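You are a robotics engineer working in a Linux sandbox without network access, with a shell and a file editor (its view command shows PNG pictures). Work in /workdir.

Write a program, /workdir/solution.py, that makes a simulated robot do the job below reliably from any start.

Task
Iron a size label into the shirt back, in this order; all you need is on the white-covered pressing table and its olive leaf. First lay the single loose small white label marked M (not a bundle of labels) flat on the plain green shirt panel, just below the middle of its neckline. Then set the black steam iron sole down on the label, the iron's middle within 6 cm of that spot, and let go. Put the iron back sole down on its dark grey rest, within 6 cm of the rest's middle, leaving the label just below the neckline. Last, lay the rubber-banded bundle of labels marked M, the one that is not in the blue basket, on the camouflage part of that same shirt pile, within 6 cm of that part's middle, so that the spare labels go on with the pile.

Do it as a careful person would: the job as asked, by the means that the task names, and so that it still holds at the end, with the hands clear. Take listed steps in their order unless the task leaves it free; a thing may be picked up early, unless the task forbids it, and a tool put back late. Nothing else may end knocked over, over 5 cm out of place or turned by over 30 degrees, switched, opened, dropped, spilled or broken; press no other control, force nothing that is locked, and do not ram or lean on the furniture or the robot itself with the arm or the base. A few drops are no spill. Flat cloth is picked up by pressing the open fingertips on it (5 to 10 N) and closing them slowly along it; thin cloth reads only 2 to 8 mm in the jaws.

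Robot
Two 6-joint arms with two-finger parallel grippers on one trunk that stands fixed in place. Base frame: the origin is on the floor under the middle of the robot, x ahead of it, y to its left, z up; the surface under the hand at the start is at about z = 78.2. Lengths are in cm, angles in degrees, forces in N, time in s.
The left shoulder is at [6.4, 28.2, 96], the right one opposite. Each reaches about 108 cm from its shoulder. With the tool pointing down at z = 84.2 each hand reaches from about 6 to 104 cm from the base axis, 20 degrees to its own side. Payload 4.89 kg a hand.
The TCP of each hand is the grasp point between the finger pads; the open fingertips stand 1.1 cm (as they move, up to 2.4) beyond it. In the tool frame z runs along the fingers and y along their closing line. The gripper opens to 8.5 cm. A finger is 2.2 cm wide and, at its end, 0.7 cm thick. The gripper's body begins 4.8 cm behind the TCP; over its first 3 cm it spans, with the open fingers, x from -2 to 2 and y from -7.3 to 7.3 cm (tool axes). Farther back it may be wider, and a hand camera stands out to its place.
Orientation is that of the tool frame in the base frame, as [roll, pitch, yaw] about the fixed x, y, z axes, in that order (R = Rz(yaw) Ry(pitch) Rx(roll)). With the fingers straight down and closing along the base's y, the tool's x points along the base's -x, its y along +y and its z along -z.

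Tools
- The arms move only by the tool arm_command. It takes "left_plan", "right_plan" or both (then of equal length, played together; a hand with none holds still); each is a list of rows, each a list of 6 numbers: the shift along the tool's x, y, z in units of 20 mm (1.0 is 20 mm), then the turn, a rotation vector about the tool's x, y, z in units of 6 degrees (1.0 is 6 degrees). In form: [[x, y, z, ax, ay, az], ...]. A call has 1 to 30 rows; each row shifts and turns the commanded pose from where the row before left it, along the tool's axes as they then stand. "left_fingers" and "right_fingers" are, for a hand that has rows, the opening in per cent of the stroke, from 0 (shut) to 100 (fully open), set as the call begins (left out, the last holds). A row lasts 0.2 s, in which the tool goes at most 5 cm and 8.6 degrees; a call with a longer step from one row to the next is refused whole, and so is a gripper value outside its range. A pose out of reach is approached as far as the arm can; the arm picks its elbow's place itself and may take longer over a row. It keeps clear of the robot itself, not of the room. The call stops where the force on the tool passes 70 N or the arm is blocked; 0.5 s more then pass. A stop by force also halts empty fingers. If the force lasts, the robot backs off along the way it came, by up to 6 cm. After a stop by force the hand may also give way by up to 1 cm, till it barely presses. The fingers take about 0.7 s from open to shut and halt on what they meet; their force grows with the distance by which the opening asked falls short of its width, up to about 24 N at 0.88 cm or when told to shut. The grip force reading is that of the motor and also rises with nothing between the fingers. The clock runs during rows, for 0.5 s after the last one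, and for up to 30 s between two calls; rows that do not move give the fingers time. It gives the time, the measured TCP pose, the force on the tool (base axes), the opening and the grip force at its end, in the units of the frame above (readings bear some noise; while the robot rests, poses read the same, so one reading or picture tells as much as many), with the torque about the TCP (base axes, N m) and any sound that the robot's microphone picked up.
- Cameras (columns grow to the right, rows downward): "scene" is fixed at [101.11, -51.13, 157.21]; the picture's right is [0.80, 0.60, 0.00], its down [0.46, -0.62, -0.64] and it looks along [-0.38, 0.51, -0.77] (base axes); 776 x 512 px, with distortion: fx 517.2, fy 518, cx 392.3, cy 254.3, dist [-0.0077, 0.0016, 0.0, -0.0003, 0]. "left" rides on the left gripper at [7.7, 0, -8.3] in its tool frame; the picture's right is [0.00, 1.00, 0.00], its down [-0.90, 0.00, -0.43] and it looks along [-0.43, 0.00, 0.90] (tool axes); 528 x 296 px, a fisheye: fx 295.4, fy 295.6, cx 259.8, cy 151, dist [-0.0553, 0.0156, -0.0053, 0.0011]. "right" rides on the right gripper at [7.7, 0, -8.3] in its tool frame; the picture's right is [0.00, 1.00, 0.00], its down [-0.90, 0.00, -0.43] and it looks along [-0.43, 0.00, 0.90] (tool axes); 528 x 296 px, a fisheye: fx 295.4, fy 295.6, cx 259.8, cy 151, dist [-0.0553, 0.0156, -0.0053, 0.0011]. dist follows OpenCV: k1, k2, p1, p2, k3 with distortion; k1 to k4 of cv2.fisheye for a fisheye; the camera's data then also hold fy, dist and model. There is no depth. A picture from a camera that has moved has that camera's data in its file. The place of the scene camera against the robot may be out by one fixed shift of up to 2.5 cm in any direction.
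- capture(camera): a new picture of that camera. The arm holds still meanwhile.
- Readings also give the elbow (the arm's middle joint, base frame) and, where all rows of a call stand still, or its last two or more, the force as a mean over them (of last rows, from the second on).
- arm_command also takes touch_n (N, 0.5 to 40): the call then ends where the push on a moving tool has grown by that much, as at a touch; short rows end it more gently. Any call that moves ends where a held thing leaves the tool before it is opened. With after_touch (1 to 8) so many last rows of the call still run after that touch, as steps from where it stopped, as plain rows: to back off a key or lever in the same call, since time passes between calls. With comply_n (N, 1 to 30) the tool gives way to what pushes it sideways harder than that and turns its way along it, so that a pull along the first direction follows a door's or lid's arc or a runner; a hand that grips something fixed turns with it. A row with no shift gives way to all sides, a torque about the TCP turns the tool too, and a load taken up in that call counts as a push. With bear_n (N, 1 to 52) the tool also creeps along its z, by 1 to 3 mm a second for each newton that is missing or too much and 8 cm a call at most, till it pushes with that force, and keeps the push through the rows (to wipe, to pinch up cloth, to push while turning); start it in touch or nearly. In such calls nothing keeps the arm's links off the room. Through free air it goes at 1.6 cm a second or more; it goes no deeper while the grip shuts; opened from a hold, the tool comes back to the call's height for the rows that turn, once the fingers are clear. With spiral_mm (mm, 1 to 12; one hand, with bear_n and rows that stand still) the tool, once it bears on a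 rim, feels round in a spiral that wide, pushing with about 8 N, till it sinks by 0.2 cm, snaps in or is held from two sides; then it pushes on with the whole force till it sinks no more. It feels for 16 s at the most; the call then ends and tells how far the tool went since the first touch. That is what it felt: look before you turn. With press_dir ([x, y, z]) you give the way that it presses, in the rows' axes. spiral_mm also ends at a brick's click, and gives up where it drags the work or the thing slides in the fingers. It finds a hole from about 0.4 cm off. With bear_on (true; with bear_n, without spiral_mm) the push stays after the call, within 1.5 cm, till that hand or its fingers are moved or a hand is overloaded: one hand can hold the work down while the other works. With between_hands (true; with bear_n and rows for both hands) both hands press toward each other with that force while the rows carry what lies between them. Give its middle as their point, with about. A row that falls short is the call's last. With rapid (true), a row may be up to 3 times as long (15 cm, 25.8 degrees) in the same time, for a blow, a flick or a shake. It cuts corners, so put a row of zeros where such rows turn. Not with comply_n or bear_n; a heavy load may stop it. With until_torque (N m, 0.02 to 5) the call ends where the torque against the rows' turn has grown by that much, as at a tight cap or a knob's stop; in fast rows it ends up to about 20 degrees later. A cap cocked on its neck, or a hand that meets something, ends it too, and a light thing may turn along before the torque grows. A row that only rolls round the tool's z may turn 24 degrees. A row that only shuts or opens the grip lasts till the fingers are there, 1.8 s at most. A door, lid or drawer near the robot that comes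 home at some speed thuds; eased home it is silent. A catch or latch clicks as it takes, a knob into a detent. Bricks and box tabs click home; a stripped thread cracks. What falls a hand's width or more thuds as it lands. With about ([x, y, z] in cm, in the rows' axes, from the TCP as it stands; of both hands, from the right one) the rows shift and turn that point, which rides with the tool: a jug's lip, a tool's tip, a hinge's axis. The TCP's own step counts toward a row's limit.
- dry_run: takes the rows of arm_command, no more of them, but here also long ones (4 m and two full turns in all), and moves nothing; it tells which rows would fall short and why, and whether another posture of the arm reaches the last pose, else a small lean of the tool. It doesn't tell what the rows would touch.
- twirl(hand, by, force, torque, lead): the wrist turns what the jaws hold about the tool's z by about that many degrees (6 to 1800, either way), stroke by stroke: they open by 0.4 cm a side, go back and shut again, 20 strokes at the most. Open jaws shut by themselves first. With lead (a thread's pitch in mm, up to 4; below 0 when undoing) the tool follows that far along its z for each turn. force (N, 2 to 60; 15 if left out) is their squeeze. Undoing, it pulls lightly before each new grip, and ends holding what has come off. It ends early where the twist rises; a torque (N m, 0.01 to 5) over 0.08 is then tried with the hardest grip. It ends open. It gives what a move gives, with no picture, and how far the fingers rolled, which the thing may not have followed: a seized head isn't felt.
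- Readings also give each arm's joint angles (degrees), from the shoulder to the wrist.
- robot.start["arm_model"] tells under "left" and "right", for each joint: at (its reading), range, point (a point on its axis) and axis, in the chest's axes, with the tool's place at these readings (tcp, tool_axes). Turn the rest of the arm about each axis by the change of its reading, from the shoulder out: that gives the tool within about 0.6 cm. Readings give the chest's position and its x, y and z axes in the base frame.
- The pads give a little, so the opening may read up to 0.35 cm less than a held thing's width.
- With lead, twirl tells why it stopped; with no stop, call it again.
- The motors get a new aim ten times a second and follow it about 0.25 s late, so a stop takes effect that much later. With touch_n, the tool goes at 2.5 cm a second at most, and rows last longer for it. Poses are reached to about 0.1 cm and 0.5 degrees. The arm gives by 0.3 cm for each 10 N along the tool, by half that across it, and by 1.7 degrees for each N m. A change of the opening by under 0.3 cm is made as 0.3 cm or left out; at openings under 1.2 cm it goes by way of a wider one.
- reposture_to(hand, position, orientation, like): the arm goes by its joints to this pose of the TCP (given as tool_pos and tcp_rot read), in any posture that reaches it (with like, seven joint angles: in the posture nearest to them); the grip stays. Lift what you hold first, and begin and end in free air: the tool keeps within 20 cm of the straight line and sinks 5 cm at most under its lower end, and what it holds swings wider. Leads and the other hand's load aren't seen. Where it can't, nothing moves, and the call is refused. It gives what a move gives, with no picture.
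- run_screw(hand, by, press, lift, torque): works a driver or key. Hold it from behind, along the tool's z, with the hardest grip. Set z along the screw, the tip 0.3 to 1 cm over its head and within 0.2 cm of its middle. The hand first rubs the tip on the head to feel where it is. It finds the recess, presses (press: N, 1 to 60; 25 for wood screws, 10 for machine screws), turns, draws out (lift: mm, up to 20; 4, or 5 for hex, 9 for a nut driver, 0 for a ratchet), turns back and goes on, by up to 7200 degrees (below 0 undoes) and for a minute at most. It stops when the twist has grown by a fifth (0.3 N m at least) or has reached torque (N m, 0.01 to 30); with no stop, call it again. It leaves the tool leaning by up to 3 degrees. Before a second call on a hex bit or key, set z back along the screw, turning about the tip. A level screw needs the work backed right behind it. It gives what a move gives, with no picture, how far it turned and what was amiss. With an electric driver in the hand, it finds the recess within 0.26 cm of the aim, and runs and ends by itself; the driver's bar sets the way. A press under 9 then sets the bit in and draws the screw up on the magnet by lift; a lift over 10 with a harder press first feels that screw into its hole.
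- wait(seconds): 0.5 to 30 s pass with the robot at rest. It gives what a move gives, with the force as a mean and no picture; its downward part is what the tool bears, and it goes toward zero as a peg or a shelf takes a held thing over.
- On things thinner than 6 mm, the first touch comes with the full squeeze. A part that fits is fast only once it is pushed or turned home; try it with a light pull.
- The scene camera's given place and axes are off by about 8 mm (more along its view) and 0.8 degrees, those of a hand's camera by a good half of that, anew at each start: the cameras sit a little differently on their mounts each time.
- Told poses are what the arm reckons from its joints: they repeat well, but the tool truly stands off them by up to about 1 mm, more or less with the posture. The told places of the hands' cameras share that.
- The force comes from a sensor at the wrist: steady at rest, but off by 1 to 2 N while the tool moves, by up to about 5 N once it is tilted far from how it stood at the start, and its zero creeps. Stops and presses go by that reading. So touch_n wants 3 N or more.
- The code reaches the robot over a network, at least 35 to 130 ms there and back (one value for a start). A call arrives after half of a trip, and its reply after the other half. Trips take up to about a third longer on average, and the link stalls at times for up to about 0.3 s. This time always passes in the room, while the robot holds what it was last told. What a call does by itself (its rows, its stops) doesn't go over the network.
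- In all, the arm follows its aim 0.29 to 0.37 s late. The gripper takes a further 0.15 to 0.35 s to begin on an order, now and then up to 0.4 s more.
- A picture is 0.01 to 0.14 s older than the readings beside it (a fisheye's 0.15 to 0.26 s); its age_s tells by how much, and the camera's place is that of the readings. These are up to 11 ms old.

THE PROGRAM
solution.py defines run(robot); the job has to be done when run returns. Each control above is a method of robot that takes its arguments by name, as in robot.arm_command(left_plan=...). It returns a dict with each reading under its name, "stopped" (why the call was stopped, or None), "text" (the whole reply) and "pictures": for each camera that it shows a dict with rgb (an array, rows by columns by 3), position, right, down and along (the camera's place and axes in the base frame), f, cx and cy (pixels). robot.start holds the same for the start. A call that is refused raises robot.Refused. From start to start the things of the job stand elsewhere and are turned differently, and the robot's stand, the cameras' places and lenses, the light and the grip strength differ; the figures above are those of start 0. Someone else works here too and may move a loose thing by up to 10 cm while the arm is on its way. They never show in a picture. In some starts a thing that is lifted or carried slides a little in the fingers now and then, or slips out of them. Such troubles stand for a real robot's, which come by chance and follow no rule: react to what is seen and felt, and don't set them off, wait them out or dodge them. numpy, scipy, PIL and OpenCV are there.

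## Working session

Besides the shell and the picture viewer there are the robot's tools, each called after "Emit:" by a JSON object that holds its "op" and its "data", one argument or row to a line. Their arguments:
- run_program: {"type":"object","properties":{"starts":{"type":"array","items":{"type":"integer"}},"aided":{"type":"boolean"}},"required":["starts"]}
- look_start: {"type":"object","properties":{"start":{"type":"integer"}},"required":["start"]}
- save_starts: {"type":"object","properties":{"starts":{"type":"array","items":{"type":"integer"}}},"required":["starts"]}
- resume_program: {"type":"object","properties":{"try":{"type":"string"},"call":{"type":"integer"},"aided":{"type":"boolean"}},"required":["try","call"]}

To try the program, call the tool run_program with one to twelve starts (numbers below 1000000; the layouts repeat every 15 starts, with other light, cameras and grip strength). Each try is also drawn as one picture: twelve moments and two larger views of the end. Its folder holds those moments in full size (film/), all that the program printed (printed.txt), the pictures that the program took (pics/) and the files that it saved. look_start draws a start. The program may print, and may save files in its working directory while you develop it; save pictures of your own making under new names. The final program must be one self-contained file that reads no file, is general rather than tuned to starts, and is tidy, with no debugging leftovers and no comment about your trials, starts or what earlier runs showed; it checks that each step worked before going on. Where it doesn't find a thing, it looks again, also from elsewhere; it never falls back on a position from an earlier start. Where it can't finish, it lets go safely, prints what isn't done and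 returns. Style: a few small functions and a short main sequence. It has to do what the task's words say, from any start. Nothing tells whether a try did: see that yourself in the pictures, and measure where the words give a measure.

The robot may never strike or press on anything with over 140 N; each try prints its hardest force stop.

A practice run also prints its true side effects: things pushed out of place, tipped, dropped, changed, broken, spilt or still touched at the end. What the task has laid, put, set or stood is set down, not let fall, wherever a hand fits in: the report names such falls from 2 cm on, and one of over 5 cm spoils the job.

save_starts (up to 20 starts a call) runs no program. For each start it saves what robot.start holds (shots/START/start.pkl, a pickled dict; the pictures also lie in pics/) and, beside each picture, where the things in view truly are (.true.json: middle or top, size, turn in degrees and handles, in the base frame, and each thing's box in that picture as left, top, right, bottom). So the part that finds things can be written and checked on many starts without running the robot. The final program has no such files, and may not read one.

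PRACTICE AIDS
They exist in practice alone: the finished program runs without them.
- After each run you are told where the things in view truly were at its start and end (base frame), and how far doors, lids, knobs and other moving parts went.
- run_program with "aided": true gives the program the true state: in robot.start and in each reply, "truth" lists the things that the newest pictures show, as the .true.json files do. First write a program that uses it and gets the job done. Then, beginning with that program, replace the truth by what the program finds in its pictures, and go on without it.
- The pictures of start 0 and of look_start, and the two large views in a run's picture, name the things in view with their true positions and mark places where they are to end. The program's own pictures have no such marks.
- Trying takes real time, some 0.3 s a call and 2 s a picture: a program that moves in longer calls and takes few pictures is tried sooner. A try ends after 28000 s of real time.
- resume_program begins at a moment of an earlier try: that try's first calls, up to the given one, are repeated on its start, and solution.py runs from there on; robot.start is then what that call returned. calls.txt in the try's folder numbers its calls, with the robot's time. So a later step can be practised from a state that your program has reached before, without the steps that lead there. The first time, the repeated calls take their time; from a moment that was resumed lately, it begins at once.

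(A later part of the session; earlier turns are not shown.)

Emit:
{"op": "run_program", "data": {
  "starts": [210,211,212,213,214]
}}

```text
start 210: the program ran to its end; ended at 232 s after 148 calls; force stops 0; side effects: none; picture: runs/022_start210/film.png
truly, at the start (base frame, cm): size label middle [38.0, 15.0, 78.0], its own corners [[35.0, 16.2, 78.0], [38.9, 11.9, 78.0], [41.0, 13.8, 78.0], [37.1, 18.1, 78.0]], 100% lying open; panel neck area top [80.0, 26.3, 78.0], turned -90.0 degrees; steam iron middle [81.2, -16.0, 86.3], turned 17.0 degrees; pressing table top [96.0, 40.0, 78.0], turned -90.0 degrees; iron rest middle [81.6, -15.6, 78.6], turned -82.0 degrees; rubber-banded label bundle middle [22.6, -7.7, 78.8], turned -31.0 degrees; iron heat dial middle [78.7, -12.6, 87.1], turned to 180.0 degrees (shut 0.0, open 240.0); steam button middle [83.5, -9.6, 91.8], slid to -0.0 (shut 0.0, open 0.4); shirt back panel middle [59.0, 25.9, 78.3], its own corners [[49.4, 54.8, 78.3], [50.0, -2.5, 78.2], [53.8, -0.6, 78.4], [61.1, 42.0, 78.5]], 57% lying open; loose paper leaf middle [82.6, -15.9, 78.1], its own corners [[67.6, -7.2, 78.1], [68.4, -25.9, 78.0], [97.6, -24.7, 78.1], [96.8, -5.9, 78.1]], 100% lying open; loose paper leaf middle [82.6, -15.3, 78.0], its own corners [[67.3, -6.4, 78.1], [68.8, -26.4, 78.0], [97.9, -24.2, 78.0], [96.4, -4.3, 78.0]], 100% lying open; loose paper leaf middle [82.6, -16.5, 78.1], its own corners [[67.4, -8.7, 78.1], [68.6, -26.3, 78.1], [97.7, -24.3, 78.1], [96.6, -6.8, 78.2]], 100% lying open; loose paper leaf middle [82.6, -14.8, 78.0], its own corners [[67.4, -5.1, 78.0], [68.6, -26.1, 78.0], [97.8, -24.5, 78.0], [96.6, -3.5, 78.0]], 100% lying open; shirt back panel middle [67.7, 27.7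, 78.0], its own corners [[47.9, 56.2, 78.0], [50.4, -2.3, 78.0], [85.4, 1.4, 78.0], [82.6, 56.3, 78.0]], 100% lying open; shirt back panel middle [67.3, 26.8, 78.2], its own corners [[48.4, 54.3, 78.2], [49.9, -1.2, 78.2], [84.6, 1.2, 78.2], [77.6, 46.3, 78.3]], 100% lying open; uncut label strip middle [56.6, -35.8, 75.0], its own corners [[26.5, -28.5, 75.0], [25.7, -34.3, 75.0], [86.7, -43.1, 75.0], [87.5, -37.3, 75.0]], 100% lying open
truly, at the end (base frame, cm): size label middle [79.9, 27.8, 78.3], its own corners [[78.5, 30.6, 78.3], [78.5, 24.9, 78.3], [81.3, 24.9, 78.3], [81.3, 30.7, 78.3]], 100% lying open; panel neck area top [80.0, 26.3, 78.0], turned -90.0 degrees; steam iron middle [80.7, -17.1, 86.3], turned 9.0 degrees; pressing table top [96.0, 40.0, 78.0], turned -90.0 degrees; iron rest middle [81.6, -15.7, 78.6], turned -82.0 degrees; rubber-banded label bundle middle [59.4, 22.6, 79.2], turned -32.0 degrees; iron cord middle [46.2, -60.3, 78.4]; iron plug middle [48.0, -87.7, 97.0], turned 180.0 degrees; looped cloth scrap middle [61.0, 68.7, 78.5]; iron mains switch middle [59.0, -87.3, 96.9], turned to 14.0 degrees (shut -14.0, open 14.0); bundle ticket middle [61.6, 71.9, 78.0], its own corners [[58.1, 73.5, 78.0], [59.1, 69.0, 78.0], [65.1, 70.4, 78.0], [64.1, 74.9, 78.0]], 100% lying open; uncut label strip middle [57.1, -33.7, 75.0], its own corners [[26.4, -29.6, 75.0], [26.2, -35.4, 75.0], [87.8, -37.9, 75.0], [88.0, -32.1, 75.0]], 100% lying open; shirt back panel middle [59.0, 25.9, 78.3], its own corners [[49.4, 54.8, 78.3], [50.0, -2.5, 78.2], [53.8, -0.6, 78.4], [61.1, 42.0, 78.5]], 57% lying open; water hose middle [84.0, -64.7, 87.8]
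truly, parts that move: iron heat dial turns from 0 (shut) to 240 (open) degrees: 180 at the start, 180 to 180 on the way, 180 at the end; steam button slides from 0 (shut) to 4 (open) mm: -0 at the start, -0 to -0 on the way, -0 at the end; binder clip handle turns from 0 (shut) to 36 (open) degrees: -0 at the start, -0 to -0 on the way, -0 at the end; lighter trigger slides from 0 (shut) to 5 (open) mm: -0 at the start, -0 to -0 on the way, -0 at the end; iron mains switch turns from -14 (shut) to 14 (open) degrees: 14 at the start, 14 to 14 on the way, 14 at the end

start 211: the program ran to its end; ended at 221 s after 148 calls; force stops 0; side effects: none; picture: runs/022_start211/film.png
truly, at the start (base frame, cm): size label middle [38.0, 15.0, 78.0], its own corners [[35.0, 16.2, 78.0], [38.9, 11.9, 78.0], [41.0, 13.8, 78.0], [37.1, 18.1, 78.0]], 100% lying open; panel neck area top [80.0, 26.3, 78.0], turned -90.0 degrees; steam iron middle [81.2, -16.0, 86.3], turned 17.0 degrees; pressing table top [96.0, 40.0, 78.0], turned -90.0 degrees; iron rest middle [81.6, -15.6, 78.6], turned -82.0 degrees; rubber-banded label bundle middle [33.2, -0.5, 78.8], turned -158.0 degrees; shirt back panel middle [59.0, 25.9, 78.3], its own corners [[49.4, 54.8, 78.3], [50.0, -2.5, 78.2], [53.8, -0.6, 78.4], [61.1, 42.0, 78.5]], 57% lying open; shirt back panel middle [67.3, 26.8, 78.2], its own corners [[48.4, 54.3, 78.2], [49.9, -1.2, 78.2], [84.6, 1.2, 78.2], [77.6, 46.3, 78.3]], 100% lying open; shirt back panel middle [67.7, 27.7, 78.0], its own corners [[47.9, 56.2, 78.0], [50.4, -2.3, 78.0], [85.4, 1.4, 78.0], [82.6, 56.3, 78.0]], 100% lying open; iron heat dial middle [78.7, -12.6, 87.1], turned to 180.0 degrees (shut 0.0, open 240.0); shirt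 back panel middle [67.9, 26.1, 78.1], its own corners [[49.2, 55.6, 78.1], [50.1, -4.2, 78.0], [85.5, -1.1, 78.0], [83.1, 54.2, 78.1]], 100% lying open; steam button middle [83.5, -9.6, 91.8], slid to -0.0 (shut 0.0, open 0.4); loose paper leaf middle [82.6, -14.8, 78.0], its own corners [[67.4, -5.1, 78.0], [68.6, -26.1, 78.0], [97.8, -24.5, 78.0], [96.6, -3.5, 78.0]], 100% lying open; loose paper leaf middle [82.6, -15.3, 78.0], its own corners [[67.3, -6.4, 78.1], [68.8, -26.4, 78.0], [97.9, -24.2, 78.0], [96.4, -4.3, 78.0]], 100% lying open; loose paper leaf middle [82.6, -15.9, 78.1], its own corners [[67.6, -7.2, 78.1], [68.4, -25.9, 78.0], [97.6, -24.7, 78.1], [96.8, -5.9, 78.1]], 100% lying open; loose paper leaf middle [82.6, -16.5, 78.1], its own corners [[67.4, -8.7, 78.1], [68.6, -26.3, 78.1], [97.7, -24.3, 78.1], [96.6, -6.8, 78.2]], 100% lying open
truly, at the end (base frame, cm): size label middle [80.2, 26.3, 78.3], its own corners [[78.5, 29.1, 78.3], [79.1, 23.3, 78.3], [81.9, 23.6, 78.3], [81.3, 29.4, 78.3]], 100% lying open; panel neck area top [80.0, 26.3, 78.0], turned -90.0 degrees; steam iron middle [80.5, -17.4, 86.3], turned 9.0 degrees; pressing table top [96.0, 40.0, 78.0], turned -90.0 degrees; iron rest middle [81.6, -15.7, 78.6], turned -82.0 degrees; rubber-banded label bundle middle [59.7, 22.5, 79.2], turned -158.0 degrees; iron cord middle [46.3, -66.0, 77.4]; iron plug middle [48.0, -87.7, 97.0], turned 180.0 degrees; looped cloth scrap middle [61.0, 68.7, 78.5]; iron mains switch middle [59.0, -87.3, 96.9], turned to 14.0 degrees (shut -14.0, open 14.0); bundle ticket middle [61.6, 71.9, 78.0], its own corners [[58.1, 73.5, 78.0], [59.1, 69.0, 78.0], [65.1, 70.4, 78.0], [64.1, 74.9, 78.0]], 100% lying open; uncut label strip middle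 [57.1, -34.1, 75.0], its own corners [[26.6, -29.5, 75.0], [26.2, -35.3, 75.0], [87.7, -38.6, 75.0], [88.1, -32.8, 75.0]], 100% lying open; shirt back panel middle [59.0, 25.9, 78.3], its own corners [[49.4, 54.8, 78.3], [50.0, -2.5, 78.2], [53.8, -0.6, 78.4], [61.1, 42.0, 78.5]], 57% lying open; water hose middle [84.9, -64.9, 87.9]
truly, parts that move: iron heat dial turns from 0 (shut) to 240 (open) degrees: 180 at the start, 180 to 180 on the way, 180 at the end; steam button slides from 0 (shut) to 4 (open) mm: -0 at the start, -0 to -0 on the way, -0 at the end; lighter trigger slides from 0 (shut) to 5 (open) mm: -0 at the start, -0 to -0 on the way, -0 at the end; binder clip handle turns from 0 (shut) to 36 (open) degrees: -0 at the start, -0 to -0 on the way, -0 at the end; iron mains switch turns from -14 (shut) to 14 (open) degrees: 14 at the start, 14 to 14 on the way, 14 at the end

start 212: the program ran to its end; ended at 217 s after 146 calls; force stops 0; side effects: none; picture: runs/022_start212/film.png
truly, at the start (base frame, cm): size label middle [38.0, 5.0, 78.0], its own corners [[35.0, 6.2, 78.0], [38.9, 1.9, 78.0], [41.0, 3.8, 78.0], [37.1, 8.1, 78.0]], 100% lying open; panel neck area top [80.0, 16.3, 78.0], turned -90.0 degrees; steam iron middle [81.2, -26.0, 86.3], turned 17.0 degrees; pressing table top [96.0, 30.0, 78.0], turned -90.0 degrees; iron rest middle [81.6, -25.6, 78.6], turned -82.0 degrees; rubber-banded label bundle middle [40.3, -20.2, 78.8], turned 48.0 degrees; shirt back panel middle [59.0, 15.9, 78.3], its own corners [[49.4, 44.8, 78.3], [50.0, -12.5, 78.2], [53.8, -10.6, 78.4], [61.1, 32.0, 78.5]], 57% lying open; shirt back panel middle [67.3, 16.8, 78.2], its own corners [[48.4, 44.3, 78.2],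 [49.9, -11.2, 78.2], [84.6, -8.8, 78.2], [77.6, 36.3, 78.3]], 100% lying open; shirt back panel middle [67.7, 17.7, 78.0], its own corners [[47.9, 46.2, 78.0], [50.4, -12.3, 78.0], [85.4, -8.6, 78.0], [82.6, 46.3, 78.0]], 100% lying open; shirt back panel middle [67.9, 16.1, 78.1], its own corners [[49.2, 45.6, 78.1], [50.1, -14.2, 78.0], [85.5, -11.1, 78.0], [83.1, 44.2, 78.1]], 100% lying open; iron heat dial middle [78.7, -22.6, 87.1], turned to 180.0 degrees (shut 0.0, open 240.0); steam button middle [83.5, -19.6, 91.8], slid to -0.0 (shut 0.0, open 0.4); uncut label strip middle [56.6, -45.8, 75.0], its own corners [[26.5, -38.5, 75.0], [25.7, -44.3, 75.0], [86.7, -53.1, 75.0], [87.5, -47.3, 75.0]], 100% lying open; loose paper leaf middle [82.6, -25.3, 78.0], its own corners [[67.3, -16.4, 78.1], [68.8, -36.4, 78.0], [97.9, -34.2, 78.0], [96.4, -14.3, 78.0]], 100% lying open; loose paper leaf middle [82.6, -25.9, 78.1], its own corners [[67.6, -17.2, 78.1], [68.4, -35.9, 78.0], [97.6, -34.7, 78.1], [96.8, -15.9, 78.1]], 100% lying open; loose paper leaf middle [82.6, -24.8, 78.0], its own corners [[67.4, -15.1, 78.0], [68.6, -36.1, 78.0], [97.8, -34.5, 78.0], [96.6, -13.5, 78.0]], 100% lying open
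truly, at the end (base frame, cm): size label middle [80.3, 17.8, 78.3], its own corners [[78.8, 20.7, 78.3], [78.9, 14.9, 78.3], [81.7, 15.0, 78.3], [81.6, 20.8, 78.3]], 100% lying open; panel neck area top [80.0, 16.3, 78.0], turned -90.0 degrees; steam iron middle [80.4, -27.5, 86.3], turned 9.0 degrees; pressing table top [96.0, 30.0, 78.0], turned -90.0 degrees; iron rest middle [81.9, -25.7, 78.6], turned -83.0 degrees; rubber-banded label bundle middle [59.6, 14.0, 79.2], turned 48.0 degrees; looped cloth scrap middle [61.0, 58.7, 78.5]; bundle ticket middle [61.6, 61.9, 78.0], its own corners [[58.1, 63.5, 78.0], [59.1, 59.0, 78.0], [65.1, 60.4, 78.0], [64.1, 64.9, 78.0]], 100% lying open; uncut label strip middle [55.7, -45.6, 75.0], its own corners [[25.5, -39.0, 75.0], [24.8, -44.8, 75.0], [85.9, -52.2, 75.0], [86.6, -46.5, 75.0]], 100% lying open; iron cord middle [47.6, -75.4, 77.3]
truly, parts that move: iron heat dial turns from 0 (shut) to 240 (open) degrees: 180 at the start, 180 to 180 on the way, 180 at the end; steam button slides from 0 (shut) to 4 (open) mm: -0 at the start, -0 to -0 on the way, -0 at the end; binder clip handle turns from 0 (shut) to 36 (open) degrees: -0 at the start, -0 to -0 on the way, -0 at the end; lighter trigger slides from 0 (shut) to 5 (open) mm: -0 at the start, -0 to -0 on the way, -0 at the end

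start 213: the program ran to its end; ended at 231 s after 150 calls; force stops 0; side effects: none; picture: runs/022_start213/film.png
truly, at the start (base frame, cm): size label middle [38.0, 5.0, 78.0], its own corners [[35.0, 6.2, 78.0], [38.9, 1.9, 78.0], [41.0, 3.8, 78.0], [37.1, 8.1, 78.0]], 100% lying open; panel neck area top [80.0, 16.3, 78.0], turned -90.0 degrees; steam iron middle [81.2, -26.0, 86.3], turned 17.0 degrees; pressing table top [96.0, 30.0, 78.0], turned -90.0 degrees; iron rest middle [81.6, -25.6, 78.6], turned -82.0 degrees; rubber-banded label bundle middle [42.1, -7.9, 78.8], turned -13.0 degrees; iron heat dial middle [78.7, -22.6, 87.1], turned to 180.0 degrees (shut 0.0, open 240.0); steam button middle [83.5, -19.6, 91.8], slid to -0.0 (shut 0.0, open 0.4); shirt back panel middle [67.7, 17.7, 78.0], its own corners [[47.9, 46.2, 78.0], [50.4, -12.3, 78.0], [85.4, -8.6, 78.0], [82.6, 46.3, 78.0]], 100% lying open; shirt back panel middle [67.3, 16.8, 78.2], its own corners [[48.4, 44.3, 78.2], [49.9, -11.2, 78.2], [84.6, -8.8, 78.2], [77.6, 36.3, 78.3]], 100% lying open; shirt back panel middle [59.0, 15.9, 78.3], its own corners [[49.4, 44.8, 78.3], [50.0, -12.5, 78.2], [53.8, -10.6, 78.4], [61.1, 32.0, 78.5]], 57% lying open; shirt back panel middle [67.9, 16.1, 78.1], its own corners [[49.2, 45.6, 78.1], [50.1, -14.2, 78.0], [85.5, -11.1, 78.0], [83.1, 44.2, 78.1]], 100% lying open; loose paper leaf middle [82.6, -24.8, 78.0], its own corners [[67.4, -15.1, 78.0], [68.6, -36.1, 78.0], [97.8, -34.5, 78.0], [96.6, -13.5, 78.0]], 100% lying open; loose paper leaf middle [82.6, -25.3, 78.0], its own corners [[67.3, -16.4, 78.1], [68.8, -36.4, 78.0], [97.9, -34.2, 78.0], [96.4, -14.3, 78.0]], 100% lying open; loose paper leaf middle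 [82.6, -25.9, 78.1], its own corners [[67.6, -17.2, 78.1], [68.4, -35.9, 78.0], [97.6, -34.7, 78.1], [96.8, -15.9, 78.1]], 100% lying open; loose paper leaf middle [82.6, -26.5, 78.1], its own corners [[67.4, -18.7, 78.1], [68.6, -36.3, 78.1], [97.7, -34.3, 78.1], [96.6, -16.8, 78.2]], 100% lying open
truly, at the end (base frame, cm): size label middle [80.7, 16.8, 78.4], its own corners [[79.3, 19.7, 78.3], [79.4, 13.9, 78.4], [82.2, 14.0, 78.4], [82.0, 19.7, 78.3]], 100% lying open; panel neck area top [80.0, 16.3, 78.0], turned -90.0 degrees; steam iron middle [80.7, -26.7, 86.3], turned 8.0 degrees; pressing table top [96.0, 30.0, 78.0], turned -90.0 degrees; iron rest middle [81.9, -25.9, 78.6], turned -83.0 degrees; rubber-banded label bundle middle [60.0, 12.9, 79.2], turned -13.0 degrees; looped cloth scrap middle [61.0, 58.7, 78.5]; bundle ticket middle [61.6, 61.9, 78.0], its own corners [[58.1, 63.5, 78.0], [59.1, 59.0, 78.0], [65.1, 60.4, 78.0], [64.1, 64.9, 78.0]], 100% lying open; uncut label strip middle [57.1, -43.9, 75.0], its own corners [[26.5, -39.6, 75.0], [26.2, -45.4, 75.0], [87.7, -48.2, 75.0], [88.0, -42.5, 75.0]], 100% lying open; iron cord middle [45.0, -77.3, 77.4]
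truly, parts that move: iron heat dial turns from 0 (shut) to 240 (open) degrees: 180 at the start, 180 to 180 on the way, 180 at the end; steam button slides from 0 (shut) to 4 (open) mm: -0 at the start, -0 to -0 on the way, -0 at the end; binder clip handle turns from 0 (shut) to 36 (open) degrees: -0 at the start, -0 to -0 on the way, -0 at the end; lighter trigger slides from 0 (shut) to 5 (open) mm: -0 at the start, -0 to -0 on the way, -0 at the end

start 214: the program ran to its end; ended at 226 s after 148 calls; force stops 0; side effects: none; picture: runs/022_start214/film.png
truly, at the start (base frame, cm): size label middle [43.0, 15.0, 78.0], its own corners [[40.0, 16.2, 78.0], [43.9, 11.9, 78.0], [46.0, 13.8, 78.0], [42.1, 18.1, 78.0]], 100% lying open; panel neck area top [85.0, 26.3, 78.0], turned -90.0 degrees; steam iron middle [86.2, -16.0, 86.3], turned 17.0 degrees; pressing table top [101.0, 40.0, 78.0], turned -90.0 degrees; iron rest middle [86.6, -15.6, 78.6], turned -82.0 degrees; rubber-banded label bundle middle [26.7, -2.8, 78.8], turned 111.0 degrees; shirt back panel middle [64.0, 25.9, 78.3], its own corners [[54.4, 54.8, 78.3], [55.0, -2.5, 78.2], [58.8, -0.6, 78.4], [66.1, 42.0, 78.5]], 57% lying open; shirt back panel middle [72.3, 26.8, 78.2], its own corners [[53.4, 54.3, 78.2], [54.9, -1.2, 78.2], [89.6, 1.2, 78.2], [82.6, 46.3, 78.3]], 100% lying open; shirt back panel middle [72.7, 27.7, 78.0], its own corners [[52.9, 56.2, 78.0], [55.4, -2.3, 78.0], [90.4, 1.4, 78.0], [87.6, 56.3, 78.0]], 100% lying open; shirt back panel middle [72.9, 26.1, 78.1], its own corners [[54.2, 55.6, 78.1], [55.1, -4.2, 78.0], [90.5, -1.1, 78.0], [88.1, 54.2, 78.1]], 100% lying open; iron heat dial middle [83.7, -12.6, 87.1], turned to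 180.0 degrees (shut 0.0, open 240.0); steam button middle [88.5, -9.6, 91.8], slid to -0.0 (shut 0.0, open 0.4); uncut label strip middle [61.6, -35.8, 75.0], its own corners [[31.5, -28.5, 75.0], [30.7, -34.3, 75.0], [91.7, -43.1, 75.0], [92.5, -37.3, 75.0]], 100% lying open
truly, at the end (base frame, cm): size label middle [85.2, 27.4, 78.3], its own corners [[83.7, 30.2, 78.3], [83.9, 24.5, 78.3], [86.7, 24.6, 78.3], [86.5, 30.3, 78.3]], 100% lying open; panel neck area top [85.0, 26.3, 78.0], turned -90.0 degrees; steam iron middle [85.7, -17.4, 86.3], turned 8.0 degrees; pressing table top [101.0, 40.0, 78.0], turned -90.0 degrees; iron rest middle [86.6, -15.7, 78.6], turned -82.0 degrees; rubber-banded label bundle middle [64.6, 22.8, 79.2], turned 110.0 degrees; iron cord middle [50.2, -67.2, 77.4]; iron plug middle [53.0, -87.7, 97.0], turned 180.0 degrees; looped cloth scrap middle [66.0, 68.7, 78.5]; iron mains switch middle [64.0, -87.3, 96.9], turned to 14.0 degrees (shut -14.0, open 14.0); bundle ticket middle [66.6, 71.9, 78.0], its own corners [[63.1, 73.5, 78.0], [64.1, 69.0, 78.0], [70.1, 70.4, 78.0], [69.1, 74.9, 78.0]], 100% lying open; uncut label strip middle [62.0, -34.2, 75.0], its own corners [[31.4, -29.4, 75.0], [31.1, -35.2, 75.0], [92.6, -39.0, 75.0], [92.9, -33.2, 75.0]], 100% lying open; shirt back panel middle [64.0, 25.9, 78.3], its own corners [[54.4, 54.8, 78.3], [55.0, -2.5, 78.2], [58.8, -0.6, 78.4], [66.1, 42.0, 78.5]], 57% lying open
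truly, parts that move: iron heat dial turns from 0 (shut) to 240 (open) degrees: 180 at the start, 180 to 180 on the way, 180 at the end; steam button slides from 0 (shut) to 4 (open) mm: -0 at the start, -0 to -0 on the way, -0 at the end; binder clip handle turns from 0 (shut) to 36 (open) degrees: -0 at the start, -0 to -0 on the way, -0 at the end; lighter trigger slides from 0 (shut) to 5 (open) mm: -0 at the start, -0 to -0 on the way, -0 at the end; iron mains switch turns from -14 (shut) to 14 (open) degrees: 14 at the start, 14 to 14 on the way, 14 at the end
```

```bash
cd /workdir && cmp dev/main.py solution.py && echo same; for d in runs/022_*; do echo $d $(wc -c < $d/printed.txt) $(ls $d/pics | tr '\n' ' '); done; cat runs/022_start210/printed.txt
```

```text
same
runs/022_start210 0 000_left.json 000_left.png 000_right.json 000_right.png 000_scene.json 000_scene.png 005_left.json 005_left.png 008_left.json 008_left.png 013_left.json 013_left.png 030_left.json 030_left.png 051_left.json 051_left.png 061_right.json 061_right.png 069_right.json 069_right.png 099_left.json 099_left.png 108_right.json 108_right.png 135_right.json 135_right.png 142_right.json 142_right.png 147_left.json 147_left.png 150_left.json 150_left.png 156_right.json 156_right.png 161_right.json 161_right.png 176_right.json 176_right.png
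runs/022_start211 0 000_left.json 000_left.png 000_right.json 000_right.png 000_scene.json 000_scene.png 005_left.json 005_left.png 008_left.json 008_left.png 013_left.json 013_left.png 030_left.json 030_left.png 050_left.json 050_left.png 061_right.json 061_right.png 068_right.json 068_right.png 098_left.json 098_left.png 106_right.json 106_right.png 135_right.json 135_right.png 142_right.json 142_right.png 147_left.json 147_left.png 150_left.json 150_left.png 156_right.json 156_right.png 160_right.json 160_right.png 175_right.json 175_right.png
runs/022_start212 0 000_left.json 000_left.png 000_right.json 000_right.png 000_scene.json 000_scene.png 005_left.json 005_left.png 008_left.json 008_left.png 013_left.json 013_left.png 030_left.json 030_left.png 051_left.json 051_left.png 061_right.json 061_right.png 069_right.json 069_right.png 097_left.json 097_left.png 105_right.json 105_right.png 132_right.json 132_right.png 139_right.json 139_right.png 144_left.json 144_left.png 147_left.json 147_left.png 153_right.json 153_right.png 158_right.json 158_right.png 173_right.json 173_right.png
runs/022_start213 0 000_left.json 000_left.png 000_right.json 000_right.png 000_scene.json 000_scene.png 005_left.json 005_left.png 008_left.json 008_left.png 013_left.json 013_left.png 030_left.json 030_left.png 051_left.json 051_left.png 062_right.json 062_right.png 069_right.json 069_right.png 100_left.json 100_left.png 108_right.json 108_right.png 138_right.json 138_right.png 145_right.json 145_right.png 150_left.json 150_left.png 153_left.json 153_left.png 159_right.json 159_right.png 163_right.json 163_right.png 178_right.json 178_right.png
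runs/022_start214 0 000_left.json 000_left.png 000_right.json 000_right.png 000_scene.json 000_scene.png 005_left.json 005_left.png 008_left.json 008_left.png 013_left.json 013_left.png 030_left.json 030_left.png 051_left.json 051_left.png 061_right.json 061_right.png 069_right.json 069_right.png 100_left.json 100_left.png 108_right.json 108_right.png 136_right.json 136_right.png 143_right.json 143_right.png 148_left.json 148_left.png 151_left.json 151_left.png 157_right.json 157_right.png 161_right.json 161_right.png 176_right.json 176_right.png
```

```bash
cd /workdir && cat > dev/chk.py <<'E'
import sys,glob
from PIL import Image, ImageDraw
rows=[]
for d in sys.argv[1:]:
    L=sorted(glob.glob(d+'/pics/*_left.png'))[1:]; R=sorted(glob.glob(d+'/pics/*_right.png'))[1:]
    before=[f for f in L if f<R[0]][-1]; during=[f for f in L if f>R[0]][0]; after=L[-1]
    rows.append([before,during,after,R[-1],sorted(glob.glob(d+'/film/*s.png'))[-1]])
w,h=340,190
W=Image.new('RGB',(w*5,h*len(rows)))
for j,r in enumerate(rows):
    for i,f in enumerate(r):
        im=Image.open(f).convert('RGB')
        if i==4: a,b=im.size; im=im.crop((0,int(b*.15),a,b))
        im=im.resize((w,h),Image.LANCZOS); ImageDraw.Draw(im).text((3,3),f[9:],fill=(255,0,0)); W.paste(im,(w*i,h*j))
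W.save('/tmp/a.png')
E
python3 dev/chk.py runs/022_*
```

```text
(no output)
```

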